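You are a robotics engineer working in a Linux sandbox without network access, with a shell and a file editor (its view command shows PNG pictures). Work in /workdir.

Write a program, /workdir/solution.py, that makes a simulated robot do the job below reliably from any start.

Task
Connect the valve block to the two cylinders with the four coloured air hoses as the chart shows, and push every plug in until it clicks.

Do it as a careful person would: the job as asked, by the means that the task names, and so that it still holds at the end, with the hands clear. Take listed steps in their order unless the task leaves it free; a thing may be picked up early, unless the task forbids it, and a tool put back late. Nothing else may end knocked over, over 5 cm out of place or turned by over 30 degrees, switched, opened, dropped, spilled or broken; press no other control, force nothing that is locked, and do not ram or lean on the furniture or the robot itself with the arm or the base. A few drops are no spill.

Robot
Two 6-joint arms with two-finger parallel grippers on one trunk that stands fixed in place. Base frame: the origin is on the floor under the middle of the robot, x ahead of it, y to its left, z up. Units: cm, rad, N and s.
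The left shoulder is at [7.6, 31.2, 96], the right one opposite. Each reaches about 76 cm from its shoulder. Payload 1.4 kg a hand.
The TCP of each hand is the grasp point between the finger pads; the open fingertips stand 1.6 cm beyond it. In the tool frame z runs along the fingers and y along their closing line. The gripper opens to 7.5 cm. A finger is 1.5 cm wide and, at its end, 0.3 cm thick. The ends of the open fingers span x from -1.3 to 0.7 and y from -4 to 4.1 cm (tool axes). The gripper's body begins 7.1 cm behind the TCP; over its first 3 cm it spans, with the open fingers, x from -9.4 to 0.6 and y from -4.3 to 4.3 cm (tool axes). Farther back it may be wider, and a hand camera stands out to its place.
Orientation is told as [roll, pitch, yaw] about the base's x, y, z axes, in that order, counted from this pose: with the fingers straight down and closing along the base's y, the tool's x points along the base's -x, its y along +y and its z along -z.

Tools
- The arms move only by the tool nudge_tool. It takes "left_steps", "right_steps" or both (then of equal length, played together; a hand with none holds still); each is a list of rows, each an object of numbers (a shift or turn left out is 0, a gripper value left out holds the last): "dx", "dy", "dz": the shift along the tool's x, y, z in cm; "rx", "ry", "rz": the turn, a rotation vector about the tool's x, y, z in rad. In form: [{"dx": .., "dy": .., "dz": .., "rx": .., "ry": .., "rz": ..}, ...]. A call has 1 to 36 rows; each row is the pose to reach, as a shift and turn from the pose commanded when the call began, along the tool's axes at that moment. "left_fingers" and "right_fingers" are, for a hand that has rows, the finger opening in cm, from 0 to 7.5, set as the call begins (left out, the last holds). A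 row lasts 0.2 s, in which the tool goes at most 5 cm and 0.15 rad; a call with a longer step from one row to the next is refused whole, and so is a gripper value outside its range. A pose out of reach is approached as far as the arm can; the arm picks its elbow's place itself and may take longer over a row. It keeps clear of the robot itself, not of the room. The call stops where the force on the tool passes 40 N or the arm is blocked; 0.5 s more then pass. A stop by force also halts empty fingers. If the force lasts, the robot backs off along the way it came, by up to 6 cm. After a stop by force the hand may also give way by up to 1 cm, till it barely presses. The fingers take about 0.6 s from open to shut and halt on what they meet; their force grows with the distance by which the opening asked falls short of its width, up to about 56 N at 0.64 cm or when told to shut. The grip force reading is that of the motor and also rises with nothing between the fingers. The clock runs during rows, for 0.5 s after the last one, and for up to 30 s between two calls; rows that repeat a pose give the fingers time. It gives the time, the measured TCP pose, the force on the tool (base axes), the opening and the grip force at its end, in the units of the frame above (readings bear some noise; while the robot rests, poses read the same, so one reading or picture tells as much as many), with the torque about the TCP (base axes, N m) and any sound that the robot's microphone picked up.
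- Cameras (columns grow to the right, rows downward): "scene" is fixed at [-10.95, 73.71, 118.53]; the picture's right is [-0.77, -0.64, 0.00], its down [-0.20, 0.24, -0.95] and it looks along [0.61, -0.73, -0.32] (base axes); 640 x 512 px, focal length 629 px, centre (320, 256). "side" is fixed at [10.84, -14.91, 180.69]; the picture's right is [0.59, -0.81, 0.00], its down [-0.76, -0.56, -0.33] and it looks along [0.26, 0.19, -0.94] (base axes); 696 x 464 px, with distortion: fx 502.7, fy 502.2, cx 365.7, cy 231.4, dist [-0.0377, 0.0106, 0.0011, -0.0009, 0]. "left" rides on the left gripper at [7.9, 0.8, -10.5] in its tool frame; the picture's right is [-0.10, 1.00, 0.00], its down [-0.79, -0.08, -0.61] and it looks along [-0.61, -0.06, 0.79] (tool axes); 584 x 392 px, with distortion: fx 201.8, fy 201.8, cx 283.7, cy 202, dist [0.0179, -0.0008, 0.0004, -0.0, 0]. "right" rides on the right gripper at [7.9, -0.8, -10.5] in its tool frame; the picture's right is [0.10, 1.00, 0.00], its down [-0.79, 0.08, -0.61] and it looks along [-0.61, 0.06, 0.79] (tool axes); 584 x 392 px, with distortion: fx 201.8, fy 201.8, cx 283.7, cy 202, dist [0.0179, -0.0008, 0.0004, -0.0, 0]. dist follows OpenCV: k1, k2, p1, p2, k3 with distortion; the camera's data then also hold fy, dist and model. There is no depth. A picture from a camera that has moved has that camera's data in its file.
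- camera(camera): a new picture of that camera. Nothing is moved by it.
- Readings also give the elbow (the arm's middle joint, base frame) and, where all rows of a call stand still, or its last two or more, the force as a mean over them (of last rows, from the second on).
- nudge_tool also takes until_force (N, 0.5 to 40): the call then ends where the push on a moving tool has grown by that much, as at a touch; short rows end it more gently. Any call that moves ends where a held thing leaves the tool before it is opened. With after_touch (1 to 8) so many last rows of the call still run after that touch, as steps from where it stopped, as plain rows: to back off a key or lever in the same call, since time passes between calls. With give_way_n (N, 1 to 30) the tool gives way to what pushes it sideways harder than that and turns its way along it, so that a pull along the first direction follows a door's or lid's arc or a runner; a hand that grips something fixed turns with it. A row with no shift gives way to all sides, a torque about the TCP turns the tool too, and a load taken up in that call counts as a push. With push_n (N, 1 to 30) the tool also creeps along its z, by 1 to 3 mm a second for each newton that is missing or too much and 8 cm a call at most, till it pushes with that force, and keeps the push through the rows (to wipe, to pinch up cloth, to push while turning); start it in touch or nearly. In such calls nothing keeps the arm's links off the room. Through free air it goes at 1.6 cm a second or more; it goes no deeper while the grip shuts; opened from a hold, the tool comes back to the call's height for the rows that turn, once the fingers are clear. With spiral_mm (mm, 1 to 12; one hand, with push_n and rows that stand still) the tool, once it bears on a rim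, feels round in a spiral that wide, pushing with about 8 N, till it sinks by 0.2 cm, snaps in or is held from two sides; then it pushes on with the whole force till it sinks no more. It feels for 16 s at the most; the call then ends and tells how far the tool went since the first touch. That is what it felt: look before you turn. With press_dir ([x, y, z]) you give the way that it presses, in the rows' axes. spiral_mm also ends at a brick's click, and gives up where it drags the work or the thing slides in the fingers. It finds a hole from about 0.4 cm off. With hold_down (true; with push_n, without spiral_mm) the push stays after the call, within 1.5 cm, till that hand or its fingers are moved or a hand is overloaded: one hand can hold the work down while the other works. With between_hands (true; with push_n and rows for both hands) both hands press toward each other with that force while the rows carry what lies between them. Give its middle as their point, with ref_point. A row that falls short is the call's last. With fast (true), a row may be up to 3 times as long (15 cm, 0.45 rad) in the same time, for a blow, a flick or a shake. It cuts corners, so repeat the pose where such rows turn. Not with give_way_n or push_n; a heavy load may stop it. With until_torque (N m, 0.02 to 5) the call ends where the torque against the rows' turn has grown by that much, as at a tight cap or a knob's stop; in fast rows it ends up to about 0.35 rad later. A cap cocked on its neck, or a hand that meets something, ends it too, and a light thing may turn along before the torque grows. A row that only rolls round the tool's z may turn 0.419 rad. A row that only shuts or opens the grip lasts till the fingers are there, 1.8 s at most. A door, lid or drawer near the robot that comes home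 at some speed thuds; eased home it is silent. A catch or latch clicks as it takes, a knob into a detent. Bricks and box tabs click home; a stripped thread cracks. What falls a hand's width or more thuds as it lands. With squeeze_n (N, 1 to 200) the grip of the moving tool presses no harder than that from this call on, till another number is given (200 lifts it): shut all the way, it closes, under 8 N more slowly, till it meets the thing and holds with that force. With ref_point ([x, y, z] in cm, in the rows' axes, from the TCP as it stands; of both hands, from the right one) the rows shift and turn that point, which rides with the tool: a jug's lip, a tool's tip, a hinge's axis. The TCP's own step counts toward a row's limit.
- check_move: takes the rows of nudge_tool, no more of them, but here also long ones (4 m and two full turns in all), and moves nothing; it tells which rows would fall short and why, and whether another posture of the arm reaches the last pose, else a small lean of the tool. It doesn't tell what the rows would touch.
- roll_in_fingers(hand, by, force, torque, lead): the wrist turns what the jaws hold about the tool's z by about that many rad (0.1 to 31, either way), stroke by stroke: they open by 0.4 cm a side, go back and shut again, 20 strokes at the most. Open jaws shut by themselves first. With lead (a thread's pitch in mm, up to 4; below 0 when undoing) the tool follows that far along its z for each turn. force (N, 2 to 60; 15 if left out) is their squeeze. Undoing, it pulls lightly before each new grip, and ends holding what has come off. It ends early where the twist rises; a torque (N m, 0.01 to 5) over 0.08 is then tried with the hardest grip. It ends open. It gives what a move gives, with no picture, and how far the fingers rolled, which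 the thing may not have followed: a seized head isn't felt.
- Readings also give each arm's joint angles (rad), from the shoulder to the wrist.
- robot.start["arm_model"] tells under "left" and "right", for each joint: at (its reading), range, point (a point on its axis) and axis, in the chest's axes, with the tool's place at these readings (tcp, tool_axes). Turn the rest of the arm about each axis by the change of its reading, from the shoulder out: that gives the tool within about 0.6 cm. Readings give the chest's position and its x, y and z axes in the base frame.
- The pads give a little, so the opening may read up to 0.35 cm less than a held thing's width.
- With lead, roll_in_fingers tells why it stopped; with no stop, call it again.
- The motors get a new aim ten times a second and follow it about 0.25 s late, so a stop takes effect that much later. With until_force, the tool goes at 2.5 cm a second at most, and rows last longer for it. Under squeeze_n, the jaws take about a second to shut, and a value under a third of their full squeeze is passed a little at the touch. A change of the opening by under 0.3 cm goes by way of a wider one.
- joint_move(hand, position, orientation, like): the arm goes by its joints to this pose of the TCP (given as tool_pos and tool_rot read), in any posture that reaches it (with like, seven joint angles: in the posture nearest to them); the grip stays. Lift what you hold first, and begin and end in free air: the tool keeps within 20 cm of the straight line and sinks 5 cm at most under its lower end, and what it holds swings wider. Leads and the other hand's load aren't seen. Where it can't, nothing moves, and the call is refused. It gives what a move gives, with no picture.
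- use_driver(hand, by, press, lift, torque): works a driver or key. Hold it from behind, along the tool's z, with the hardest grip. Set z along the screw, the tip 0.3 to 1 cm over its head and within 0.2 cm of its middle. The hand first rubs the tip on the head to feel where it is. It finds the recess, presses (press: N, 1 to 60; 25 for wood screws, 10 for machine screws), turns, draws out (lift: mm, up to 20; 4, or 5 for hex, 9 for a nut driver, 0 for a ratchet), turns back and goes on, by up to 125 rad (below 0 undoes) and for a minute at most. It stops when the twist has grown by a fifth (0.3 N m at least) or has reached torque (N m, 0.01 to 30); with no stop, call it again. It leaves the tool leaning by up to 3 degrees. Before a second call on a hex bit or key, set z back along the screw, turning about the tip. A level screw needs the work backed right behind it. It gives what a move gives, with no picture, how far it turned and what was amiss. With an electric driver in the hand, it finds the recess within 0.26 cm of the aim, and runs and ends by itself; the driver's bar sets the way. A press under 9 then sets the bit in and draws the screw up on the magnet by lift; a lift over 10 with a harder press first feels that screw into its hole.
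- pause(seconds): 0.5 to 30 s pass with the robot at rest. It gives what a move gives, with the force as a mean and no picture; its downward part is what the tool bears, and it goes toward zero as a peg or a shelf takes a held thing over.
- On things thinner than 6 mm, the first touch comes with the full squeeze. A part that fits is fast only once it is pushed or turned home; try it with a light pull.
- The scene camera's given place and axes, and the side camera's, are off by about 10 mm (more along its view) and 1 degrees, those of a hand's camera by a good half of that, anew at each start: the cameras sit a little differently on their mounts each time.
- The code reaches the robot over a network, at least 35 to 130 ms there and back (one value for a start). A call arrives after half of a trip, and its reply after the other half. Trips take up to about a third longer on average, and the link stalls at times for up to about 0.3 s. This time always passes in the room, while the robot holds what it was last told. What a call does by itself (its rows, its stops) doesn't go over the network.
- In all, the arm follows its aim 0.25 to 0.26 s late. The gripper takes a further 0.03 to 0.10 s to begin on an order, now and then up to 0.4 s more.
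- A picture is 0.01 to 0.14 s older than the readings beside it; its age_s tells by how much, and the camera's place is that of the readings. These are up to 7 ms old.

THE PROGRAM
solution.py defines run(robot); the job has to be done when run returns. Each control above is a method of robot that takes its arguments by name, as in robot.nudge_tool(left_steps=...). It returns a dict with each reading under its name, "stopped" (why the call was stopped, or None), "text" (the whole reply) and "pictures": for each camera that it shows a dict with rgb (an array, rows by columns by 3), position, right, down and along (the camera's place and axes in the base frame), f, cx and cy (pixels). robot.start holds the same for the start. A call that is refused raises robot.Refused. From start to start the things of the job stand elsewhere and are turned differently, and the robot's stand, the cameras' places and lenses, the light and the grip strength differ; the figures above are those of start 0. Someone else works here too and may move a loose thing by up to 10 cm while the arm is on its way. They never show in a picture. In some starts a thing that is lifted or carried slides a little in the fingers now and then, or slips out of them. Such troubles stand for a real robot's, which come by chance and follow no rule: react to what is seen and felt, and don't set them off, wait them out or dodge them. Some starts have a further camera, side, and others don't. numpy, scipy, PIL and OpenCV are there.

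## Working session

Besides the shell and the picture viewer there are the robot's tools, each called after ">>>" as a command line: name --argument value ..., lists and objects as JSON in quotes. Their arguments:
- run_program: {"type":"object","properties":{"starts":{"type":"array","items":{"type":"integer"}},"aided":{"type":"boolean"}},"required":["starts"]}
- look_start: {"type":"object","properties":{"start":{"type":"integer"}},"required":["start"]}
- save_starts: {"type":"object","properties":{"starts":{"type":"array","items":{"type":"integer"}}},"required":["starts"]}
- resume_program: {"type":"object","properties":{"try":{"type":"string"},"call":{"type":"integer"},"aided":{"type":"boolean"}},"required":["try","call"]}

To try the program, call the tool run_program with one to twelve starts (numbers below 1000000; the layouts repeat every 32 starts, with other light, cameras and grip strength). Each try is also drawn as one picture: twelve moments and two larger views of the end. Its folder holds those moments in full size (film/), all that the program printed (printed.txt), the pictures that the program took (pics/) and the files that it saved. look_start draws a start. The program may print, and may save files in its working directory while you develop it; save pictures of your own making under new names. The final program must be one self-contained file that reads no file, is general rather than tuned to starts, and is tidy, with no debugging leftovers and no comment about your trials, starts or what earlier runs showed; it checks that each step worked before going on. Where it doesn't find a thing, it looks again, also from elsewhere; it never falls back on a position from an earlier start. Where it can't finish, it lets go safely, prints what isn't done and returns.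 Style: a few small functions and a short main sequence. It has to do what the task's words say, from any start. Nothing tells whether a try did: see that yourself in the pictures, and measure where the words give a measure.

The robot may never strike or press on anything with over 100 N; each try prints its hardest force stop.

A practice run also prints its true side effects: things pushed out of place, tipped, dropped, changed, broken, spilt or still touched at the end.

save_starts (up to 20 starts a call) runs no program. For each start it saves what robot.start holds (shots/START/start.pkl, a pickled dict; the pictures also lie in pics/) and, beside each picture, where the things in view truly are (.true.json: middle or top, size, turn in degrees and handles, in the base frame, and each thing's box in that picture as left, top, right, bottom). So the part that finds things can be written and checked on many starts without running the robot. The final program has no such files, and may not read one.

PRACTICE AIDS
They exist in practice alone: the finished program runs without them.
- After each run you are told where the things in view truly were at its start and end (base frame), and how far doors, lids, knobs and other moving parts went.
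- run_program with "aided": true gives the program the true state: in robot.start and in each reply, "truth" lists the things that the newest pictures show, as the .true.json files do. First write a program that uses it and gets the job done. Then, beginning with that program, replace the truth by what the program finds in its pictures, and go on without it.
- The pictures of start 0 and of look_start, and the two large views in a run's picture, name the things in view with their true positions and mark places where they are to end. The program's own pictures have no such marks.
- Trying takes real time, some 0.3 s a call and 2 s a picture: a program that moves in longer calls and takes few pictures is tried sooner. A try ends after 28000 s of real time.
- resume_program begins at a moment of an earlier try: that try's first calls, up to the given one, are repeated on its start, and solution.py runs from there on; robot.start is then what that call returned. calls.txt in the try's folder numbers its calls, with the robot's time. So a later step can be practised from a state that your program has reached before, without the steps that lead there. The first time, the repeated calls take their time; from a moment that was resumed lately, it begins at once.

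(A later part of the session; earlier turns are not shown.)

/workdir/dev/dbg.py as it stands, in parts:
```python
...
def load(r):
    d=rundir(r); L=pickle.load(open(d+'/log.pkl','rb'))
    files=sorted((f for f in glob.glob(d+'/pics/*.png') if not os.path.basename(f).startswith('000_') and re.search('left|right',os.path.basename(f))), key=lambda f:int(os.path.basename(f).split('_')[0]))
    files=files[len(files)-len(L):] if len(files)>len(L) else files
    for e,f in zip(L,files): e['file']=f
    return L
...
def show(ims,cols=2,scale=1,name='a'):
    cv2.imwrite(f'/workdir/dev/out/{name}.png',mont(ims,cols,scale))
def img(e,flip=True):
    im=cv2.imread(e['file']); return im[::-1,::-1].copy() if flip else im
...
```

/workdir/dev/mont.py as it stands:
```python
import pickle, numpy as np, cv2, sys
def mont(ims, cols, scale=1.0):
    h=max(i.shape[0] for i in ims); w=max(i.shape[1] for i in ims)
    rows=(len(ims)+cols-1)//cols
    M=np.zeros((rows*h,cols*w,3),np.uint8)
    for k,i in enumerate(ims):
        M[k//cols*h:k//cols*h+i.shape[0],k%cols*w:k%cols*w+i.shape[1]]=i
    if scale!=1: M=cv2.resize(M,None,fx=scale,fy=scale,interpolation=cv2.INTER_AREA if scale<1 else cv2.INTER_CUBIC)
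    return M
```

```bash
cd /workdir; cat dev/src/4_job.py
```

```text
# ---------------------------------------------------------------- planning

Plan = namedtuple('Plan', 'arm plug grip port')  # with no port, the plug is only laid elsewhere
OPENING, WIDE = 3.1, 4.8  # the fingers' opening between two plugs, and where there is room
DANGLE = 9  # how far to the side the other plug of a lifted hose comes down
LEANS = 0.3, 0.45, 0.6, 0.15, 0, 0.75, -0.2
TURNS = 0, 0.4, -0.4, 0.7, -0.7, np.pi, np.pi + 0.5, np.pi - 0.5
# least x, greatest x, y of the middle, half the width, height
OBSTACLES = [(-99, 99, 0, 99, -0.2),  # the table
             (-0.3, 6.5, 0, 21.4, 8.4), (0.3, 6.5, 0, 19.5, 13),  # the block and its controls
             (16, 45, 0, 26, 8), (20, 45, 0, 26, 29)]  # the chart


class Job:
    """The arms, each hose's ports, the ports that are done, where hoses were last seen and where grips failed."""

    def __init__(self, robot):
        readings = dict(robot.start)
        self.arms = [Arm(robot, name, readings) for name in ('left', 'right')]
        self.arms[0].other, self.arms[1].other = self.arms[::-1]
        self.wiring, self.seated, self.seen, self.failed = {}, [], {}, []
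        self.picture = None

    def open_ports(self, colour):
        """The hose's empty ports, the valve's first."""
        return [port for port in self.wiring[colour] if port not in self.seated]

    def overlap(self, points):
        """How deep the points lie in the table, the block, the chart or a seated plug."""
        boxes = OBSTACLES + [(-3.1, 0, PORTS[port], 1.0, 5.4) for port in self.seated]
        boxes += [(-6, 0, PORTS[port], 0.5, 4.8) for port in self.seated]
        x, y, z = points.T
        return max(np.min([x - x0, x1 - x, half - abs(y - middle), top - z], axis=0).max()
                   for x0, x1, middle, half, top in boxes)

    def fits(self, arm, T, slack=0.0, opening=OPENING):
        """Whether the arm reaches this pose and its hand can come down to it without touching anything."""
        return self.overlap(apply(T, hand_hull(opening))) < slack and arm.reaches(T)

    def can_take(self, arm, plug, grip, slack=0.0):
        """Whether the hand fits there, and has not just failed there twice."""
        T = above(plug, PLUG_Z) @ grip
        failures = sum(np.linalg.norm(gap(T, tried) * [1, 1, 1, 4, 4, 4]) < 1.2 for tried in self.failed)
        return failures < 2 and self.fits(arm, T, slack)


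def hand_hull(opening):
    """Points that fill the fingers, the room between them, the gripper's body and the camera."""
    z = np.linspace(1.2, -6.5, 14)
    front, thick = np.interp(-z, (-1.2, 3.5, 5.5), (-0.5, -4.8, -9.2)), np.interp(-z, (-1.2, 2, 5), (0.3, 0.7, 2.1))
    fingers = [np.c_[0.7 + a * (front - 0.7), b * (opening / 2 + thick), z]
               for a in np.linspace(0, 1, 5) for b in np.linspace(-1, 1, 7)]
    body = [(x, y, -7) for x in (-9.4, -5, 0.8) for y in (-4.5, -2, 0, 2, 4.5)]
    camera = [(x, y, z) for x, z in ((6.2, -9.2), (9.6, -9.2), (10.5, -12.5)) for y in (-3, -1, 1, 3)]
    return np.concatenate(fingers + [body, camera])


def grip_for(lean, turn=0.0, back=0.1, aside=0.0):
    """The hand's pose in a plug's frame."""
    return frame(turn=(0, 0, turn)) @ hand_pose((-back - 0.6 * lean, aside, 0.7), 0, lean)


def port_pose(port, depth=1.6, offset=(0, 0)):
    """A plug's pose on a port's axis with its tip that deep."""
    return frame((depth - PLUG_TIP, PORTS[port] + offset[0], PORT_Z + offset[1]))


def levelled(T):
    """A pose without its roll."""
    return posed(T[:3, 3], heading(T), pitch(T))


def next_plug(job, colour, plugs):
    """The plug that belongs in the hose's next port: the left leg goes into the left port."""
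    ports = job.open_ports(colour)
    if len(plugs) < 2:
        return plugs
    ahead = plugs[0][:3, 0] + plugs[1][:3, 0]
    left_first = sorted(plugs, key=lambda plug: np.cross(apply(plug, (-10, 0, 0)), ahead)[2])
    return [left_first[PORTS[ports[0]] < PORTS[ports[1]]]]


def nearest_first(job, place):
    """The arms, beginning with the one on a place's side."""
    return sorted(job.arms, key=lambda arm: -arm.side * (place[1] + arm.x[1]))


def reaches_port(arm, port, grip):
    return arm.reaches(port_pose(port) @ grip) and arm.reaches(port_pose(port, -4) @ grip)


def plan_insertion(job, port, plugs):
    """A grip with which one arm takes a plug from the table straight into the port."""
    grips = [grip_for(lean, 0, back, aside)
             for aside, back, lean in product((0, 0.3, -0.3), (0.1, 0.4), (0.65, 0.75, 0.58))]
    grips += [grip_for(lean, 0, 0.2) for lean in (0.85, 0.95)]
    for plug, slack, arm, grip in product(plugs, (-0.15, 0.15), nearest_first(job, (0, PORTS[port])), grips):
        if job.can_take(arm, plug, grip, slack) and reaches_port(arm, port, grip):
            return Plan(arm, plug, grip, port)


def plan_move(job, plugs):
    """Any grip on a plug's body, to lay it in a better place."""
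    for turn, lean, plug in product(TURNS, LEANS, plugs):
        for arm in nearest_first(job, plug[:2, 3]):
            if job.can_take(arm, plug, grip_for(lean, turn)):
                return Plan(arm, plug, grip_for(lean, turn), None)


def tug_spots(job, colour, plugs):
    """For each stretch of a hose: how ill it suits the fingers, its pose, and how far ahead its plug is."""
    pic, taken = job.picture, [PORTS[port] for port in job.wiring[colour] if port in job.seated]
    wishes = [(plug, plug @ frame((-4.5, 0, 0))) for plug in plugs]
    for point in hose_points(pic, colour):
        cost, ahead = abs(point[0, 3] + 14), 13
        if wishes:
            plug, wish = min(wishes, key=lambda pair: distance(pair[1], point))
            point = point @ frame(turn=(0, 0, np.pi * (gap(point, plug)[0] < 0)))
            cost = distance(wish, point) + abs(gap(plug, point)[1]) + abs(gap(point, plug)[1])
            ahead = distance(plug, point)
        seated_leg = point[0, 3] > -14 and any(abs(point[1, 3] - y) < 3 for y in taken)
        if ahead > 3.4:
            yield cost + 60 * clutter(pic, pic.others[None], point, 0.9) + 5 * seated_leg, point, ahead


def plan_tug(job, colour, plugs):
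    """A grip on a free stretch of the hose itself: as near to a plug as may be."""
    options = [(cost + 5 * abs(turn), point @ frame((ahead, 0, 0.4)), ahead, turn)
               for cost, point, ahead in tug_spots(job, colour, plugs) for turn in TURNS[:6]]
    for (_, plug, ahead, turn), lean in product(sorted(options, key=lambda option: option[0]), LEANS[:5]):
        grip = hand_pose((-ahead, 0, 0.5), turn, lean)
        for arm in nearest_first(job, plug[:2, 3]):
            if job.can_take(arm, plug, grip):
                return Plan(arm, plug, grip, None)


def plan_step(job, colour, plugs, attempt):
    """What to do next with a hose: plug it in if possible, else lay it down better.

    Each attempt puts up with a little more of the other hoses beside the plug, and a plug that
    escapes three times in a row is pulled elsewhere by its hose.
    """
    ports, wanted = job.open_ports(colour), next_plug(job, colour, plugs)
    if len(job.failed) % 4 == 3 and (plan := plan_tug(job, colour, plugs)):
        return plan

    def clear(some):
        return [plug for plug in some if len(ports) == 1 or crowding(job.picture, plug) < limit]
    for limit in 0.03 * attempt + np.array([0.08, 0.2]):
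        if plan := plan_insertion(job, ports[0], clear(wanted)) or plan_move(job, clear(plugs)):
            return plan
    return plan_tug(job, colour, plugs) or plan_insertion(job, ports[0], wanted) or plan_move(job, plugs)


def free_places(job, colour, target):
    """Poses for a plug on the table, beginning with those near a target and clear of the other hoses."""
    def cost(place):
        others = job.picture.others[colour]
        under, beside = clutter(job.picture, others, place, 0, 3.2), clutter(job.picture, others, place, 3.2, 9)
        off = np.hypot(*(place[:2, 3] - target)) + 8 * abs(heading(place))
        return off + 60 * under + 80 * beside * (abs(target[1]) > 22)
    offsets = product((0, -3, 4, 8), np.arange(-12, 12.1, 1.5), (0, -0.5, 0.5, -1.1, 1.1, -1.7, 1.7))
    places = [posed((target[0] + dx, target[1] + dy, PLUG_Z + 0.2), yaw) for dx, dy, yaw in offsets]
    room = ring(4, 1, 6) * [1, 2, 1]
    places = [place for place in places if abs(place[1, 3]) < 50 and job.overlap(apply(place, room)) < 0]
    return sorted(places, key=cost)


def rest_place(job, colour, arm, grip, target):
    """A free spot from where a hand can take the plug into its port, and where the hose does not spring away."""
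    ports, ends = job.open_ports(colour), [PORTS[port] for port in job.wiring[colour]]
    takers = [taker for taker in job.arms if reaches_port(taker, ports[0], grip_for(0.75))]
    if len(ports) == 1:
        span = 2 * PORTS[ports[0]] - sum(ends)
        target = -3.2 - 0.2 * abs(span), PORTS[ports[0]] - 0.37 * span
    elif not target:
        target = (-4, 31 * arm.side) if arm in takers else (-8, np.mean(ends))
    for picky, place in product((True, False), free_places(job, colour, target)):
        if (place @ grip)[0, 3] > -19 and job.fits(arm, place @ grip):
            if not picky or any(job.fits(taker, place @ grip_for(0.65)) for taker in takers):
                return place
    here = arm.pose() @ inv(grip)
    return posed((*here[:2, 3], PLUG_Z + 0.2), heading(here))


# ---------------------------------------------------------------- finding the plugs

def free_plugs(job, pic, colour):
    """The plugs of this colour that lie on the table in the picture, the surest first."""
    found, elsewhere = [], [port_pose(port) for port in job.wiring[colour] if port in job.seated]
    elsewhere += [arm.pose() @ arm.held for arm in job.arms if arm.held is not None]
    for spot in thick_spots(pic, colour):
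        sight = unit(spot - pic.pose[:3, 3])
        if all(np.linalg.norm(np.cross(plug[:3, 3] - spot, sight)) > 1.6 for plug in elsewhere):
            error, plug = fit_spot(pic, colour, spot)
            if error < 0.3:
                found.append((error, levelled(plug)))
    plugs = [plug for _, plug in sorted(found, key=lambda f: f[0])]
    distinct = [plug for k, plug in enumerate(plugs) if all(distance(plug, surer) > 1.7 for surer in plugs[:k])]
    return distinct[:len(job.open_ports(colour))]


def view(job, place, height, arms=None):
    """Brings a camera over a place and takes a picture, if either arm can."""
    for back, lean in ((3, 0.15), (8, 0.4), (15, 0.65)):
        for arm in arms or sorted(nearest_first(job, place), key=lambda arm: arm.parked):
            yaw = arm.bearing(place) / 2
            T = posed((*place[:2], 0), yaw) @ hand_pose((-back, 0, height), 0, lean)
            if job.fits(arm, T, opening=7.5):
                arm.travel(T, fingers=7.5)
                return arm.look()


def study(job, colour):
    """Views the place where a hose was seen from up to three sides: the picture with the most free plugs, and those."""
    place, best = job.seen.pop(colour), (None, [])
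    for offset, height in (((0, 0), 13), ((-4, 3), 15), ((3, -3), 17)):
        pic = view(job, place + offset, height)
        plugs = free_plugs(job, pic, colour) if pic else []
        if len(plugs) > len(best[1]):
            best = pic, plugs
            place = job.seen[colour] = np.mean([plug[:2, 3] for plug in plugs], axis=0)
        if len(plugs) == len(job.open_ports(colour)):
            break
    return best


def locate(job, colour):
    """A close picture of a hose and its free plugs. It begins where they were last seen, then searches the table."""
    last = job.seen.get(colour, np.zeros(2))
    places = sorted(product((-18, -6, 10), (-38, -20, 0, 20, 38)), key=lambda place: np.hypot(*(last - place)))
    hose = []
    for k, place in enumerate([None] + places):
        if place:
            pic = view(job, place, 19)
            note_hoses(job, pic, [colour])
            hose = max(hose, hose_points(pic, colour) if pic else [], key=len)
        if colour in job.seen:
            pic, plugs = study(job, colour)
            if plugs:
                return pic, plugs
        if k >= 6 and len(hose) > 12:
            break
    return view(job, np.median([T[:2, 3] for T in hose], axis=0), 16) if hose else None, []


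def note_hoses(job, pic, colours):
    """Remembers where a picture shows free plugs of these colours."""
    for colour in colours if pic else ():
        plugs = free_plugs(job, pic, colour)
        if plugs:
            job.seen[colour] = np.mean([plug[:2, 3] for plug in plugs], axis=0)


def refind(pic, colour, plug, turning):
    """The plug's pose from a close picture: as before where it is partly hidden, None where it is gone."""
    error, T = fit_outline(pic, colour, inv(pic.pose) @ plug, np.r_[1, 1, 0.7, turning * np.array([0.2, 0.15, 0.3])])
    if error < 0.42:
        return levelled(pic.pose @ T)
    return plug if error < 0.7 else None


# ---------------------------------------------------------------- handling

def lever(grip):
    """How far from the plug's middle a grip lies."""
    return np.linalg.norm(grip[:2, 3])


def stance(job, plan, plug):
    """The hand's pose for a plug that is now seen better; it leans as planned where the block demands that."""
    options = [above(posed(plug[:3, 3], heading(plug), tilt), PLUG_Z) @ plan.grip
               for tilt in np.linspace(pitch(plug), max(pitch(plug), pitch(plan.plug)), 4)]
    return next((T for T in options if job.fits(plan.arm, T, 0.15)), options[-1])


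def close_in(job, colour, plan):
    """Lowers the open hand towards the plug, keeping it in view; gives its pose unless it is gone."""
    arm, plug = plan.arm, plan.plug
    for rise, turning in ((8, 1), (4, 1), (1.5, 0)):
        T = frame(rise * ((0, 0, 1) - plug[:3, 0] / 4)) @ stance(job, plan, plug)
        (arm.travel if rise == 8 else arm.go)(T, fingers=OPENING)
        plug = refind(arm.look(), colour, plug, turning)
        if plug is None or not job.fits(arm, stance(job, plan, plug), 0.45):
            return None
        if rise == 4 and abs(pitch(plug)) < 0.08:
            plug = posed(plug[:3, 3], heading(plug))
    return plug


def take(job, colour, plan):
    """Grips the plug or its hose as planned; tells whether it is held."""
    arm, plug, grip, port = plan
    if lever(grip) < 1.5:
        plug, widths = close_in(job, colour, plan), (1.5, 2.2)
    else:
        arm.travel(above(plug @ grip, 6), fingers=OPENING)
        widths = 0.15, 0.8
    if plug is not None and arm.go(stance(job, plan, plug), step=0.4):
        width = arm.grip()
        arm.held = inv(arm.pose()) @ plug
        if widths[0] < width < widths[1] and (port is None or measure_held(arm, colour, True)):
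            return True
    job.failed.append(above(plan.plug, PLUG_Z) @ grip)
    let_go(arm)
    return False


def unrolled(held):
    """A plug's pose in the hand without its roll, which does not matter to a port."""
    ahead = unit(held[:3, 0])
    up = unit(np.cross(ahead, (0, 1, 0)))
    T = frame(held[:3, 3])
    T[:3, :3] = np.c_[ahead, np.cross(up, ahead), up]
    return T


def measure_held(arm, colour, fresh=False):
    """Updates the held plug's pose in the hand from a new picture; gives that picture unless the plug is gone."""
    pic, eye = arm.look(), arm.eye()
    if arm.get('grip_width') < 1.4:
        return None
    if fresh:
        arm.held = unrolled(np.diag([1, 0, 1, 1]) @ arm.held)
    spread, start = np.array([0.7, 0.15, 0.5, 0.1, 0.008, 0.008]), inv(eye) @ arm.held
    score, T = fit_edges(pic, start, spread)
    if fresh or score < 0.33 or np.linalg.norm(pic.pixels(T[:3, 3]) - pic.pixels(start[:3, 3])) > 2:
        slid, tipped = (fit_outline(pic, colour, start, np.r_[spread[:4], tilt, 0.002])[1] for tilt in (0.002, 0.15))
        start = slid if fresh or abs(gap(start, tipped)[4]) < 0.12 else tipped
        fits = [fit_edges(pic, start @ frame(turn=(roll, 0, 0)), spread) for roll in (0, np.pi / 6)]
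        score, T = max([(score, T)] + fits, key=lambda fit: fit[0])
    if score > 0.27 and np.linalg.norm((eye @ T)[:3, 3]) < 2.8:
        arm.held = unrolled(eye @ T)
        return pic


def let_go(arm, opening=OPENING):
    """Opens the fingers and draws the hand up and back."""
    arm.held = None
    arm.follow([arm.aim] * 3, fingers=opening)
    T = arm.pose()
    arm.go(frame((-0.5, 0, 4)) @ T, above(frame((-3, 0, 4)) @ T))


def aloft(arm, x, y, z, lean):
    """A pose of the hand above a place, turned or drawn in as far as the arm's reach demands."""
    options = [hand_pose((x, y + pull * np.sign(30 * arm.side - y), z), arm.bearing((x, y)) * turn, lean)
               for pull in (0, 3, 6, 9, 12) for turn in (0, 0.3, 0.6, 1)]
    return next((T for T in options if arm.reaches(T)), options[-1])


def draw_out(job, plan):
    """Draws the held plug backwards along the table, from under whatever lies over it; a snag ends that early."""
    arm, plug, grip, _ = plan
    for length in (3.5, 2) if lever(grip) < 1.5 else (9, 6, 3):
        T = frame(-length * plug[:3, 0] * (1, 1, 0) + (0, 0, 0.8)) @ arm.pose()
        if T[0, 3] > -20 and job.fits(arm, T, 0.2):
            arm.go(T, step=0.5, until_force=18)
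            return


def carry(arm, there):
    """Brings the hand to a pose, low over the table where the block allows it."""
    here = arm.pose()
    height = 20 if max(here[0, 3], there[0, 3]) > 0 else 11 if distance(here, there) > 10 else 7
    arm.go(above(here, 7), above(here, height), above(there, height), there, step=2.5)


def swing(arm, there, landing):
    """Lifts the whole hose over the others by its plug, and lowers it at y = `landing` on the way to a pose."""
    x, y = arm.pose()[:2, 3]
    rising = [aloft(arm, min(x, 10), y, 30, 1.2), aloft(arm, min(x, 6), y, 51, 1.75), aloft(arm, -5, y, 51, 1.75)]
    arm.go(above(arm.pose(), 8), *rising)
    over = aloft(arm, -5, landing, 51, 1.75)
    arm.go(over, step=2.5)
    arm.go(*[over] * 4, aloft(arm, -5, landing, 40, 1.75), step=1.5)
    arm.go(aloft(arm, -5, landing, 32, 1.4), aloft(arm, -7, (landing + there[1, 3]) / 2, 20, 1.0), there, step=2.5)


def lay_down(job, colour, arm, grip, target):
    """Lays the held plug on a free spot. A hose held far from its plug stays low, or the plug's weight kinks it."""
    there = rest_place(job, colour, arm, grip, target) @ grip
    if lever(grip) < 6:
        if len(job.open_ports(colour)) == 2 and grip[1, 1] > 0:
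            swing(arm, above(there, 6), there[1, 3])
        else:
            carry(arm, above(there, 6))
        arm.go(there, step=1)
    elif max(arm.pose()[0, 3], there[0, 3]) < -1:
        arm.go(above(arm.pose(), 6), above(there, 6), there, step=1.2)
    job.seen[colour] = (arm.pose() @ inv(grip))[:2, 3]


# ---------------------------------------------------------------- plugging in

def bring_to_port(job, colour, arm, port):
    """Brings the held plug in front of its port; tells whether the other plug lies on the side of its own port.

    The hose is lowered anew where that plug has come down under the valves' plugs or too far out.
    """
    there = port_pose(port, -4.5, (0, 1)) @ inv(arm.held)
    span = sum(PORTS[other] - PORTS[port] for other in job.open_ports(colour))
    if not span:
        carry(arm, there)
        return True
    side, wanted = np.sign(span), min(abs(span), 12.5)
    landing = wanted - DANGLE
    for _ in range(2):
        swing(arm, above(there, 12), PORTS[port] + side * landing)
        others = free_plugs(job, arm.look(), colour)
        arm.go(there, step=2)
        others = others or free_plugs(job, arm.look(), colour)
        job.seen[colour] = others[0][:2, 3] if others else np.array([-7, PORTS[port]])
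        spread = side * (job.seen[colour][1] - PORTS[port])
        if spread < -3 or 0.56 * wanted < spread < 1.5 * wanted:
            break
        landing += np.clip(wanted - spread, -3, 2)
    return spread > -3


def push(arm, *strokes):
    """Moves the held plug through poses, each with a force to press with; tells whether nothing blocked the hand."""
    path, offset = [arm.aim], arm.to_read(strokes[0][0] @ inv(arm.held)) @ arm.held @ inv(strokes[0][0])
    for k, (goal, force) in enumerate(strokes):
        T = arm.strained(offset @ goal @ inv(arm.held), np.array(force, float))
        path += between(path[-1], T, 3 if k else 0.35, 0.13)
    return arm.follow(path[1:])


def tip_in_port(arm, pic, port):
    """The held plug's tip relative to the port's mouth; None if there is no picture that shows the plug."""
    if pic:
        return apply(pic.tool @ arm.held, (PLUG_TIP, 0, 0)) - (0, PORTS[port], PORT_Z)


def line_up(job, colour, arm, port, offset):
    """Creeps up to the port's mouth in steps that all lead forward, so that the joints' friction stays the same.

    It gives up where the plug has slid so far in the fingers that they would meet the block.
    """
    for depth in (-2.8, -2.0, -1.3, -0.8, -0.45):
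        arm.go(port_pose(port, depth, offset) @ inv(arm.held), step=0.6)
        if depth in (-2.8, -1.3):
            if not measure_held(arm, colour) or not job.fits(arm, port_pose(port) @ inv(arm.held), 0.7, 1.9):
                return False
    return True


def press_home(arm, colour, port):
    """Pushes ever harder and rocks the plug more, for as long as it sits in the hole; tells whether it clicked.

    The plug shows poorly in the hand's shadow, so it is measured anew only after a push that may have shifted it.
    """
    for top, rock in ((22, 0), (24, 0.08), (27, 0.14)):
        tip = tip_in_port(arm, measure_held(arm, colour) if rock else arm.look(), port)
        if tip is None or tip[0] < 0.45 and (rock or np.linalg.norm(tip[1:]) > 0.3):
            break
        tilts = rock * np.sin(np.linspace(0, 3 * np.pi, 13 if rock else 3))
        strokes = [(0, force) for force in (4, 10, 15, top - 3)] + [(tilt, top) for tilt in tilts] + [(0, 10), (0, 1)]
        home, mouth = port_pose(port, 1.2, tip[1:]), np.array([2.8, 0, 0])
        push(arm, *[(home @ hinge(mouth, (0, tilt, 0)), (force, 0, 0)) for tilt, force in strokes])
        if arm.clicked:
            break
    return arm.clicked


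def feel_for_hole(arm, port, dy, dz):
    """Sets the tip on the port and stirs it, pressing lightly; tells whether nothing blocked the hand."""
    angles = np.arange(10) * 2 * np.pi / 5
    stir = [(port_pose(port, 0.4, (dy, 0)), (4, 1.5 * np.sin(a), 1.5 * np.cos(a))) for a in angles]
    settle = [(port_pose(port, 0.8, (dy, 0)), (force, 0, 0)) for force in (5, 5, 1)]
    return push(arm, (port_pose(port, 1.0, (dy, dz)), (0, 0, 0)), *stir, *settle)


def back_off(arm, colour, port):
    """Pulls the plug lightly away from the port; tells whether it came, or is fast there after all."""
    push(arm, (port_pose(port, -3.6), (0, 0, 0)))
    tip = tip_in_port(arm, measure_held(arm, colour), port)
    fast = tip is not None and tip[0] > 1.2
    if fast:
        push(arm, (port_pose(port), (0, 0, 0)))
    return not fast


def plug_in(job, colour, arm, port):
    """Feels for the hole, then pushes the plug home; tells whether it is seated.

    A tip that meets the rim slides downwards as the wrist gives way, so it is aimed above the hole.
    """
    for dy, dz in ((0, 0.3), (0, 0.55), (0, -0.1), (0.25, 0.3), (-0.25, 0.3)):
        if not line_up(job, colour, arm, port, (dy, dz)):
            break
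        unblocked = feel_for_hole(arm, port, dy, dz)
        if arm.clicked or unblocked and press_home(arm, colour, port) or not back_off(arm, colour, port):
            return True
        if not unblocked:
            break
    return False


# ---------------------------------------------------------------- the job

def deliver(job, colour, plan, target=None):
    """Puts the held plug into its port, or else on the table, and lets go of it."""
    arm, plug, grip, port = plan
    arm.clicked = seated = False
    try:
        draw_out(job, plan)
        seated = port and bring_to_port(job, colour, arm, port) and plug_in(job, colour, arm, port)
        if not seated:
            lay_down(job, colour, arm, grip, target)
        job.failed = job.failed + [plug @ grip] if lever(grip) > 1.5 else []
    except Mishap:
        job.failed.append(above(plug, PLUG_Z) @ grip)
        job.seen[colour] = arm.pose()[:2, 3]
    if seated or port and arm.clicked:
        job.seated.append(port)
    let_go(arm, WIDE if port not in job.seated and job.fits(arm, arm.pose(), 0.15, WIDE) else OPENING)


def set_aside(job, colour, lower):
    """Lifts a loose hose off the one that lies under it at the place `lower`, and lays it down beside that one."""
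    job.seen.setdefault(colour, lower)
    job.picture, plugs = locate(job, colour)
    outer_first = sorted(plugs, key=lambda plug: -abs(plug[1, 3]))
    clear = [plug for plug in outer_first if crowding(job.picture, plug) < 0.08]
    plan = plan_move(job, clear) or plan_move(job, outer_first)
    if plan and take(job, colour, plan):
        outer = len(plugs) == 2 and plan.plug is outer_first[0]
        deliver(job, colour, plan, (-4, np.sign(lower[1]) * ((42 if abs(lower[1]) < 37 else 24) + 6 * outer)))


def connect(job, colour):
    """Works on one hose until both its plugs are seated."""
    job.failed = []
    loose = 2 * [other for other in COLOURS if other != colour and len(job.open_ports(other)) == 2]
    for attempt in range(16):
        if not job.open_ports(colour):
            return
        job.picture, plugs = locate(job, colour)
        if not job.picture:
            return
        upper = next((other for other in loose if plugs and lies_across(job.picture, other, colour)), None)
        if upper:
            loose.remove(upper)
            set_aside(job, upper, job.seen[colour])
            continue
        plan = plan_step(job, colour, plugs, attempt)
        if not plan:
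            return
        if take(job, colour, plan):
            deliver(job, colour, plan)


def read_chart(arm):
    """Views the chart from several places until it is read; gives each colour's two ports."""
    for x, y, z in ((3, 0, 24), (0, 8, 26), (5, -6, 22), (-4, 0, 28), (6, 12, 24)):
        arm.travel(aloft(arm, x, y * arm.side, z, 1.1), fingers=7.5)
        wiring = read_wiring(arm.look())
        if wiring:
            return wiring
    raise Unfinished('the chart could not be read')


def depth_seen(pic, colour, port):
    """How much deeper than home a plug is seen in a port: -inf if the port shows empty, None if it is hidden."""
    if any(mark[1] == PORTS[port] and mark[2] == PORT_Z for mark in match_marks(pic, inv(pic.pose), 0.5)[0]):
        return -np.inf
    error, T = fit_outline(pic, colour, inv(pic.pose) @ port_pose(port), np.array([0.5, 0.01, 0.01, 0.3, 0.002, 0.002]))
    off = gap(port_pose(port), pic.pose @ T)
    if error < 0.4 and np.linalg.norm(off[1:3]) < 0.4:
        return off[0]


def inspect(job):
    """Looks at the seated plugs, and counts a port as open again whose plug is seen to have come out."""
    depths = {(colour, port): [] for colour, ports in job.wiring.items() for port in ports if port in job.seated}
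    for y in (10, -10, 0, 18, -18, 6, -6):
        doubtful = [key for key, seen in depths.items() if max(seen, default=-1) < -0.6]
        if any(abs(PORTS[port] - y) < 12 for _, port in doubtful) and (pic := view(job, (0, y), 18)):
            for colour, port in doubtful:
                if (depth := depth_seen(pic, colour, port)) is not None:
                    depths[colour, port].append(depth)
    for (_, port), seen in depths.items():
        if max(seen, default=0) < -0.6:
            job.seated.remove(port)


def survey(job):
    """Each arm finds the block and looks over its side of the table; the first one reads the chart."""
    for arm in job.arms:
        calibrate(arm)
        job.wiring = job.wiring or read_chart(arm)
        pic = view(job, (0, 32 * arm.side), 20, [arm])
        note_hoses(job, pic, [colour for colour in COLOURS if colour not in job.seen])


def withdraw(job):
    """Lets go of whatever is still held and takes both hands clear of the work."""
    for arm in job.arms:
        if arm.held is not None:
            let_go(arm)
        arm.park()


def run(robot):
    job = Job(robot)
    try:
        survey(job)
        for _ in range(3):
            for colour in sorted(COLOURS, key=lambda colour: -np.ptp([PORTS[port] for port in job.wiring[colour]])):
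                connect(job, colour)
            inspect(job)
            if len(job.seated) == len(PORTS):
                break
    except (Unfinished, robot.Refused) as reason:
        print('Stopped:', reason)
    withdraw(job)
    missing = [port for port in PORTS if port not in job.seated]
    print('Not connected: port ' + ', '.join(missing) if missing else 'All eight plugs clicked home.')
```

```bash
cd /workdir; sed -n 20,46p runs/039_start151/trace.txt | cut -c1-330; sed -n 55,68p runs/039_start151/calls.txt | cut -c1-200; cat dev/dbg.py | head -60
```

```text
 49    63   crowding pic22/1 <13.4 12.6 0.96 y12 p0> -> 0.00 
 49    63   crowding pic22/1 <12.2 18.6 0.91 y11 p-1> -> 0.00 
 49    63   crowding pic22/1 <12.2 18.6 0.91 y11 p-1> -> 0.00 
 49    63   crowding pic22/1 <13.4 12.6 0.96 y12 p0> -> 0.00 
 49    63   crowding pic22/1 <12.2 18.6 0.91 y11 p-1> -> 0.00 
 49    63  plan_step  yellow [<13.4 12.6 0.96 y12 p0> <12.2 18.6 0.91 y11 p-1>] 0 -> Plan(left <4.9 17.7 0.90 y-114 p0> lean 0.55 turn False at -7.1,0.0 None) 
 53    76  take  yellow Plan(left <4.9 17.7 0.90 y-114 p0> lean 0.55 turn False at -7.1,0.0 None) -> True 
 54    78  draw_out  Plan(left <4.9 17.7 0.90 y-114 p0> lean 0.55 turn False at -7.1,0.0 None) -> None 
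 54    78   rest_place  yellow left <-7.1 0.0 0.50 y-157 p-34> None -> <-4.0 31.0 1.10 y0 p0> 
 54    78  lay_down  yellow left <-7.1 0.0 0.50 y-157 p-34> None -> None 
 56    82  let_go left 4.80 -> None 
 58    85    free_plugs  pic23/19 yellow -> [<15.2 22.9 0.93 y30 p-3>] 
 60    88    free_plugs  pic24/10 yellow -> [<15.4 22.9 0.91 y31 p-2> <14.8 13.9 1.20 y173 p17>] 
 60    88   study  yellow -> [pic24/10 [<15.4 22.9 0.91 y31 p-2> <14.8 13.9 1.20 y173 p17>]] 
 60    88  locate  yellow -> [pic24/10 [<15.4 22.9 0.91 y31 p-2> <14.8 13.9 1.20 y173 p17>]] 
 60    88   crowding pic24/10 <15.4 22.9 0.91 y31 p-2> -> 0.00 
 60    88   crowding pic24/10 <15.4 22.9 0.91 y31 p-2> -> 0.00 
 60    88   crowding pic24/10 <14.8 13.9 1.20 y173 p17> -> 0.00 
 60    88   crowding pic24/10 <15.4 22.9 0.91 y31 p-2> -> 0.00 
 60    88   crowding pic24/10 <15.4 22.9 0.91 y31 p-2> -> 0.00 
 60    88   crowding pic24/10 <14.8 13.9 1.20 y173 p17> -> 0.00 
 60    88  plan_step  yellow [<15.4 22.9 0.91 y31 p-2> <14.8 13.9 1.20 y173 p17>] 1 -> Plan(left <12.3 17.4 0.90 y-66 p0> lean 0.30 turn False at -5.4,0.0 None) 
 60    88    ~~ bent ['take'] left 2.4 row 10/13 [58. 20. 87.] end [-0. -0.  0. -0. -0. -0.]
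 61    93    !! ['take'] stopped in row 14 (left hand): the force on the tool passed its limit at 40 N (the readings are from after the stop); the commanded pose is now the measured one None
 66   107   let_go left -> None 
 66   107  take  yellow Plan(left <12.3 17.4 0.90 y-66 p0> lean 0.30 turn False at -5.4,0.0 None) -> False 
 68   110    free_plugs  pic25/16 yellow -> [<15.2 22.9 0.97 y30 p-3> <14.7 13.9 1.25 y173 p19>] 
55 79.8 s nudge_tool
56 81.6 s nudge_tool
57 85.2 s nudge_tool
58 85.3 s camera
59 87.5 s nudge_tool
60 87.5 s camera
61 92.7 s nudge_tool
62 97.5 s nudge_tool
63 103.1 s nudge_tool
64 104.3 s nudge_tool
65 105.7 s nudge_tool
66 107.1 s nudge_tool
67 110.2 s nudge_tool
68 110.2 s camera
import sys, pickle, glob, os, json, re
sys.path.insert(0,'/workdir/dev')
import numpy as np, cv2
from main import *
from mont import mont
np.set_printoptions(precision=2, suppress=True, linewidth=200)
def rundir(r):
    if isinstance(r,tuple): return "/workdir/runs/%03d_start%d"%r
    return sorted(glob.glob(f'/workdir/runs/{int(r):03d}_start*'))[0] if str(r).isdigit() else glob.glob('/workdir/runs/'+r+'*')[0]
def load(r):
    d=rundir(r); L=pickle.load(open(d+'/log.pkl','rb'))
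    files=sorted((f for f in glob.glob(d+'/pics/*.png') if not os.path.basename(f).startswith('000_') and re.search('left|right',os.path.basename(f))), key=lambda f:int(os.path.basename(f).split('_')[0]))
    files=files[len(files)-len(L):] if len(files)>len(L) else files
    for e,f in zip(L,files): e['file']=f
    return L
def pic(e):
    raw=dict(e['raw']); raw['rgb']=cv2.imread(e['file'])[...,::-1].copy()
    p=Picture(raw); p.pose=e['pose']; p.tool=e['tool']; p.marks=e['marks']; return p
def show(ims,cols=2,scale=1,name='a'):
    cv2.imwrite(f'/workdir/dev/out/{name}.png',mont(ims,cols,scale))
def img(e,flip=True):
    im=cv2.imread(e['file']); return im[::-1,::-1].copy() if flip else im
class Fake:
    def __init__(s,n): s.start=pickle.load(open(f'/workdir/shots/{n}/start.pkl','rb'))
def fakejob(n=10,y=-2):
    j=Job(Fake(n)); j.wiring={'red': '1B', 'yellow': '2D', 'blue': '3A', 'green': '4C'}
    for a in j.arms: a.x[1]=y
    return j
def overlay(e,T,colour=None,half=45,z=5):
    """T in camera frame"""
    p=pic(e); c=p.pixels(T[:3,3]).astype(int); im=cv2.imread(e['file'])
    M=np.array([[z,0,z*(half-c[0])],[0,z,z*(half-c[1])]],float)
    out=cv2.warpAffine(im,M,(2*half*z,2*half*z),flags=cv2.INTER_CUBIC)
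    for part in PARTS:
        q=p.pixels(apply(T,part))*z+M[:,2]; cv2.polylines(out,[cv2.convexHull(q.astype(np.int32))],True,(255,0,255),1)
    outs=[out[::-1,::-1]]
    if colour: outs.append(cv2.warpAffine((np.dstack([p.maps['black'],p.maps[colour],p.maps['brass']])*255).astype(np.uint8),M,(2*half*z,2*half*z))[::-1,::-1])
    return outs
```

```bash
cd /workdir; cat dev/src/3_arm.py
```

```text
# ---------------------------------------------------------------- an arm and its camera

class Arm:
    """One arm, with a running estimate of where the block is and of how its own readings err.

    The estimate holds the block's x, y, yaw, height and two tilts, five joint offsets, the sag of
    three joints, and the shift and turn of the camera on its mount.
    """
    MEAN = np.r_[47.5, np.zeros(5), -0.014, 0.008, 0, 0, 0, 0.012, -0.002, 0.01, np.zeros(6)]
    SPREAD = np.r_[20, 20, 0.3, 0.4, 0.005, 0.005,
                   0.012, 0.012, 0.05, 0.035, 0.06, 0.004, 0.004, 0.006,
                   0.5, 0.5, 1.0, 0.007, 0.007, 0.007]
    PLAY = np.array([0.1, 0.1, 0.1, 0.004, 0.004, 0.004])  # what the estimate leaves open in any one pose
    STIFFNESS = np.array([8000, 8000, 8000, 1000, 1000, 1000])  # of the joints, in N cm a radian

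    def __init__(self, robot, name, readings):
        self.robot, self.name, self.readings = robot, name, readings
        self.side = 1 if name == 'left' else -1
        model, chest = robot.start['arm_model'][name], np.array(robot.start['chest position'])
        self.used = [j for j, axis in enumerate(model['axis']) if np.any(axis)]
        self.axes = unit(np.array(model['axis'])[self.used])
        self.points = np.array(model['point'])[self.used] + chest
        self.zero = np.array(model['at'])[self.used]
        self.limits = np.array(model['range'])[self.used]
        self.limits[2, 0] = 0.5  # the elbow stays bent
        self.rest = frame(chest + model['tcp'], Rotation.from_matrix(np.transpose(model['tool_axes'])).as_rotvec())
        self.mount = frame((7.92, 0.77 * self.side, -10.42))
        self.mount[:3, :3] = self.read_pose()[:3, :3].T @ Picture(robot.start['pictures'][name]).read[:3, :3]
        self.x, self.root = self.MEAN.copy(), np.diag(self.SPREAD)
        self.aim, self.other, self.held = self.read_pose(), None, None
        self.parked = self.clicked = False

    def get(self, key):
        return np.array(self.readings[f'{self.name}_{key}'])

    def joints(self):
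        return self.get('joint angles')[self.used]

    def read_pose(self):
        """The tool's pose in the base frame, as the motors read it."""
        T = frame(self.get('tool_pos'))
        T[:3, :3] = Rotation.from_euler('xyz', self.get('tool_rot')).as_matrix() @ DOWN
        return T

    def forward(self, q):
        """The tool's pose, the joints' axes and a point on each, in the base frame."""
        T, axes, points = np.eye(4), [], []
        for axis, point, angle in zip(self.axes, self.points, q - self.zero):
            axes.append(T[:3, :3] @ axis)
            points.append(apply(T, point))
            T = T @ hinge(point, axis * angle)
        return T @ self.rest, np.array(axes), np.array(points)

    def posture(self, T):
        """Rough joint angles for a pose in the base frame."""
        there, here = (np.arctan2(*(point - self.points[0])[1::-1]) for point in (T[:3, 3], self.points[3]))
        return np.array([self.zero[0] + self.axes[0, 2] * (there - here), 0.7, 1.6, 0.4, 1.57, 0])

    def inverse(self, T, margin=0.0, near=None):
        """The joint angles that come nearest to a pose in the base frame, and whether they reach it."""
        q = self.posture(T) if near is None else near
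        low, high = self.limits[:, 0] + margin, self.limits[:, 1] - margin
        for _ in range(25):
            F, axes, points = self.forward(q)
            error = np.r_[T[:3, 3] - F[:3, 3], 20 * F[:3, :3] @ gap(F, T)[3:]]
            if np.linalg.norm(error) < 0.03:
                return q, True
            J = np.r_[np.cross(axes, F[:3, 3] - points).T, 20 * axes.T]
            J[:, np.where(J.T @ error < 0, q <= low, q >= high)] = 0
            step = np.linalg.solve(J.T @ J + np.eye(6), J.T @ error)
            q = np.clip(q + step / max(1, 2 * abs(step).max()), low, high)
        return q, False

    def within_reach(self, poses):
        """A way through poses in the base frame; those that the arm cannot take give way to the nearest that it can."""
        q, path = self.joints(), [self.read_pose()]
        for T in poses:
            q, reached = self.inverse(T, near=q)
            path += between(path[-1], T if reached else self.forward(q)[0], 4.5, 0.14)
        return path[1:]

    def halfway(self, A, B):
        """The pose between two others, turned the way round that the joints allow."""
        T = self.forward((self.inverse(A)[0] + self.inverse(B)[0]) / 2)[0]
        T[:3, 3] = (A[:3, 3] + B[:3, 3]) / 2
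        return T

    def correction(self, x, links):
        """Takes a pose as the motors read it to where it truly is in the block's frame."""
        F, axes, points = links
        load = np.cross(0.6 * points[4] + 0.4 * F[:3, 3] - points, axes)[:, 2] / 30
        T = inv(frame((x[0], x[1], TABLE + x[3]), (x[4], x[5], x[2])))
        for axis, point, angle in zip(axes[1:], points[1:], x[6:11] + np.r_[x[11:14], 0, 0] * load[1:]):
            T = T @ hinge(point, axis * angle)
        return T

    def eye(self, x=None):
        """The camera's pose in the tool's frame."""
        return self.mount @ shift((self.x if x is None else x)[14:])

    def pose(self):
        """The tool's true pose in the block's frame."""
        return self.correction(self.x, self.forward(self.joints())) @ self.read_pose()

    def to_read(self, T):
        """The pose that the motors must read for the tool to be at T."""
        q = self.joints()
        for _ in range(2):
            q, _ = self.inverse(inv(self.correction(self.x, self.forward(q))) @ T)
        return inv(self.correction(self.x, self.forward(q))) @ T

    def reaches(self, T):
        return self.inverse(self.to_read(T), 0.12)[1]

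    def bearing(self, place):
        """The direction in which the shoulder sees a place."""
        return np.arctan2(*(np.add(place[:2], self.x[:2]) - self.points[0, :2])[::-1]) - self.x[2]

    def follow(self, path, fingers=None, **options):
        """Sends the commanded pose through poses in the base frame, one row each; tells whether nothing stopped it."""
        if fingers is not None:
            options[self.name + '_fingers'] = float(fingers)
        for k in range(0, len(path), 36):
            rows = [dict(zip(('dx', 'dy', 'dz', 'rx', 'ry', 'rz'), gap(self.aim, T).tolist())) for T in path[k:k + 36]]
            reply = self.robot.nudge_tool(**{self.name + '_steps': rows}, **options)
            self.readings.update(reply)
            self.clicked |= 'snap' in str(reply.get('heard'))
            self.aim = self.read_pose() if reply['stopped'] else path[k:k + 36][-1]
            if self.held is not None and ('left the tool' in str(reply['stopped']) or self.get('grip_width') < 0.1):
                raise Mishap
            if reply['stopped']:
                return False
        return True

    def go_read(self, *goals, step=3.5, **options):
        """Moves through poses in the base frame, in free air; tells whether nothing stopped the arm."""
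        self.aim, self.parked = self.read_pose(), False
        corners = [self.aim]
        for goal in goals:
            if np.linalg.norm(gap(corners[-1], goal)[3:]) > 1.5:
                corners.append(self.halfway(corners[-1], goal))
            corners.append(goal)
        poses = [T for A, B in zip(corners, corners[1:]) for T in between(A, B, step, min(0.13, 0.05 * step))]
        done = self.follow(self.within_reach(poses), **options)
        self.aim = self.read_pose()
        if not done and self.held is not None:
            raise Mishap
        return done

    def go(self, *goals, **options):
        """Moves through poses in the block's frame."""
        return self.go_read(*map(self.to_read, goals), **options)

    def travel(self, goal, **options):
        """Moves to a pose by a way that passes over the block and the hoses."""
        self.other.make_way()
        return self.go(above(self.pose()), above(goal), goal, **options)

    def park(self):
        """Takes the hand up and out to its own side."""
        way, rest = hand_pose((32, 34 * self.side, 98), 0, 0.2), hand_pose((28, 46 * self.side, 99), 0, 0)
        for _ in range(3):
            if not self.parked:
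                self.go_read(above(self.read_pose(), TABLE + 17), way, rest)
                self.parked = distance(self.read_pose(), rest) < 8

    def make_way(self):
        self.park()
        if not self.parked:
            raise Unfinished(f'the {self.name} arm cannot get out of the way')

    def grip(self):
        """Shuts the fingers softly, then squeezes with all their force; gives the width of what they hold."""
        self.follow([self.aim], fingers=0, squeeze_n=6)
        self.follow([self.aim], squeeze_n=200)
        return float(self.get('grip_width'))

    def strained(self, read, force):
        """The pose to command so that the soft joints stay at `read` and the held plug pushes with `force`."""
        q, _ = self.inverse(read)
        F, axes, points = self.forward(q)
        tip = F @ self.held @ frame((PLUG_TIP, 0, 0))
        torque = np.cross(axes, tip[:3, 3] - points) @ (tip[:3, :3] @ force)
        return read @ inv(F) @ self.forward(q + torque / self.STIFFNESS)[0]

    def learn(self, residual, extra=0):
        """Updates the estimate with a measurement; `extra` counts unknowns of that measurement alone."""
        n = len(self.x)
        z, information = solve(lambda z: residual(self.x + self.root @ z[:n], z[n:]), n + extra)
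        self.x = self.x + self.root @ z[:n]
        self.root = self.root @ np.linalg.cholesky(np.linalg.inv(information)[:n, :n])
        return z[n:]

    def look(self, search=False):
        """Takes a picture and places it, by the block's face where that is in view."""
        pic = Picture(self.robot.camera(camera=self.name)['pictures'][self.name])
        links, read, play = self.forward(self.joints()), pic.read @ inv(self.mount), np.zeros(6)

        def tool(x, play):
            return self.correction(x, links) @ read @ shift(play * self.PLAY)

        def errors(x, play):
            return (pic.pixels(apply(inv(tool(x, play) @ self.eye(x)), marks)) - pixels).ravel() / 0.4
        if search:
            marks, pixels = track_face(pic, search_face(pic), (3, 0.15), (1.6, 0.7, 0.4))
        else:
            marks, pixels = track_face(pic, inv(tool(self.x, play) @ self.eye()), (0.7, 0.02), (1.0, 0.5))
        pic.marks = len(marks)
        if pic.marks >= 7:
            play = self.learn(errors, 6)
        pic.tool = tool(self.x, play)
        pic.pose = pic.tool @ self.eye()
        return pic


def above(T, height=16.5):
    """A pose, raised to a height if it is lower; by default to one that clears the block."""
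    return frame((0, 0, max(0, height - T[2, 3]))) @ T


def find_fingertip(bright, pixel, down, k=4):
    """The end of the dark finger that points along `down` near a pixel, to a k-th of a pixel."""
    side = np.array([-down[1], down[0]])
    a, b = np.meshgrid(np.arange(-28, 28, 1 / k), np.arange(-45, 28, 1 / k))
    patch = pick_up(bright, pixel + a[..., None] * side + b[..., None] * down, cv2.INTER_CUBIC)
    level = (np.percentile(patch[:20 * k], 8) + np.percentile(patch[-15 * k:], 30)) / 2
    _, labels, stats, _ = cv2.connectedComponentsWithStats((patch < level).astype(np.uint8))
    finger = labels == 1 + np.argmax(stats[1:, 4] * (stats[1:, 1] == 0))
    row = np.nonzero(finger.sum(1) >= 1.5 * k)[0][-1]
    return pixel + (np.nonzero(finger[row - k:row + 1])[1].mean() / k - 28) * side + (row / k - 45) * down


def learn_fingertips(arm, pics):
    """Ties the camera to the open fingers, which stay dark while the background changes."""
    bright = np.sort([pic.rgb.max(2) for pic in pics], axis=0)[-2]
    tips = [(0.62, s * (arm.get('grip_width') / 2 + 0.15), 1.22) for s in (-1, 1)]

    def project(x):
        return pics[0].pixels(apply(inv(arm.eye(x)), tips))
    guess = project(arm.x)
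    seen = np.array([find_fingertip(bright, pixel, unit(guess[1] - guess[0])[::-1] * [1, -1]) for pixel in guess])
    arm.learn(lambda x, _: (project(x) - seen).ravel() / 0.3)


def calibrate(arm):
    """Finds the block, then views it in several postures to learn the arm's errors."""
    s = arm.side
    arm.other.make_way()
    for place in ((34, 8 * s, 93), (30, 0, 95), (32, 16 * s, 97), (34, -6 * s, 92)):
        arm.go_read(hand_pose((32, 25 * s, 98), 0, 0.3), hand_pose(place, 0, 0.55), fingers=7.5)
        pics = [arm.look(search=True)]
        if pics[0].marks >= 7:
            break
    else:
        raise Unfinished('the valve block was not found')
    for x, y, z, yaw, lean in ((-10, 2, 14, 0, 0.1), (-11, -4, 12, 0.4, 0.6), (-9, 4, 9, 0, 0.55),
                               (-10, 16, 12, -0.45, 0.3), (-13, 18, 16, 0.1, -0.1), (-12, 24, 14, -0.3, 0.7)):
        arm.go(hand_pose((x, s * y - arm.x[1] / 2, z), s * yaw, lean))
        pics.append(arm.look())
    learn_fingertips(arm, pics)
```

```bash
cd /workdir/dev; cat > t0.py <<'E'
from dbg import *
L=load((39,151))
show([img(L[k],False) for k in (22,23,24,25,26,27)],cols=3)
E
python3 t0.py; grep -n "" ../runs/039_start151/printed.txt | head; sed -n 1,22p ../runs/039_start151/trace.txt | cut -c1-200
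```

```text
1:All eight plugs clicked home.
2:real 750 cpu 88
 15    18 calibrate left -> None [47.61 -2.42 -0.01  0.04] [-0.97  0.65 -0.61 -1.41 -0.97] [ 0.39  0.18 -0.03]
 17    21 read_chart left -> {'red': ['1', 'B'], 'yellow': ['2', 'D'], 'green': ['4', 'C'], 'blue': ['3', 'A']} 
 19    25 free_plugs  pic8/15 red -> [] 
 19    25 free_plugs  pic8/15 yellow -> [<13.5 12.5 0.95 y17 p2>] 
 19    25 free_plugs  pic8/15 green -> [<-1.5 41.0 0.96 y-29 p4> <1.3 46.6 0.95 y-29 p2>] 
 19    25 free_plugs  pic8/15 blue -> [] 
 34    44 calibrate right -> None [47.71 -1.62  0.   -0.01] [-0.88  0.55 -0.64 -0.87  2.84] [0.34 0.27 0.12]
 36    46 free_plugs  pic16/17 red -> [<18.2 -39.9 0.95 y-4 p3> <18.6 -33.8 0.94 y-4 p3>] 
 36    46 free_plugs  pic16/17 blue -> [<7.2 -27.1 0.92 y26 p-2> <9.8 -32.7 0.90 y24 p-0>] 
 39    53    free_plugs  pic17/20 yellow -> [] 
 41    54    free_plugs  pic18/18 yellow -> [] 
 41    54   study  yellow -> [None []] 
 43    56   free_plugs  pic19/18 yellow -> [<13.3 18.9 1.20 y-175 p15> <14.3 13.0 1.26 y156 p22>] 
 45    59    free_plugs  pic20/18 yellow -> [] 
 47    61    free_plugs  pic21/17 yellow -> [] 
 49    63    free_plugs  pic22/1 yellow -> [<13.4 12.6 0.96 y12 p0> <12.2 18.6 0.91 y11 p-1>] 
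 49    63   study  yellow -> [pic22/1 [<13.4 12.6 0.96 y12 p0> <12.2 18.6 0.91 y11 p-1>]] 
 49    63  locate  yellow -> [pic22/1 [<13.4 12.6 0.96 y12 p0> <12.2 18.6 0.91 y11 p-1>]] 
 49    63   crowding pic22/1 <12.2 18.6 0.91 y11 p-1> -> 0.00 
 49    63   crowding pic22/1 <13.4 12.6 0.96 y12 p0> -> 0.00 
 49    63   crowding pic22/1 <12.2 18.6 0.91 y11 p-1> -> 0.00 
 49    63   crowding pic22/1 <12.2 18.6 0.91 y11 p-1> -> 0.00 
```

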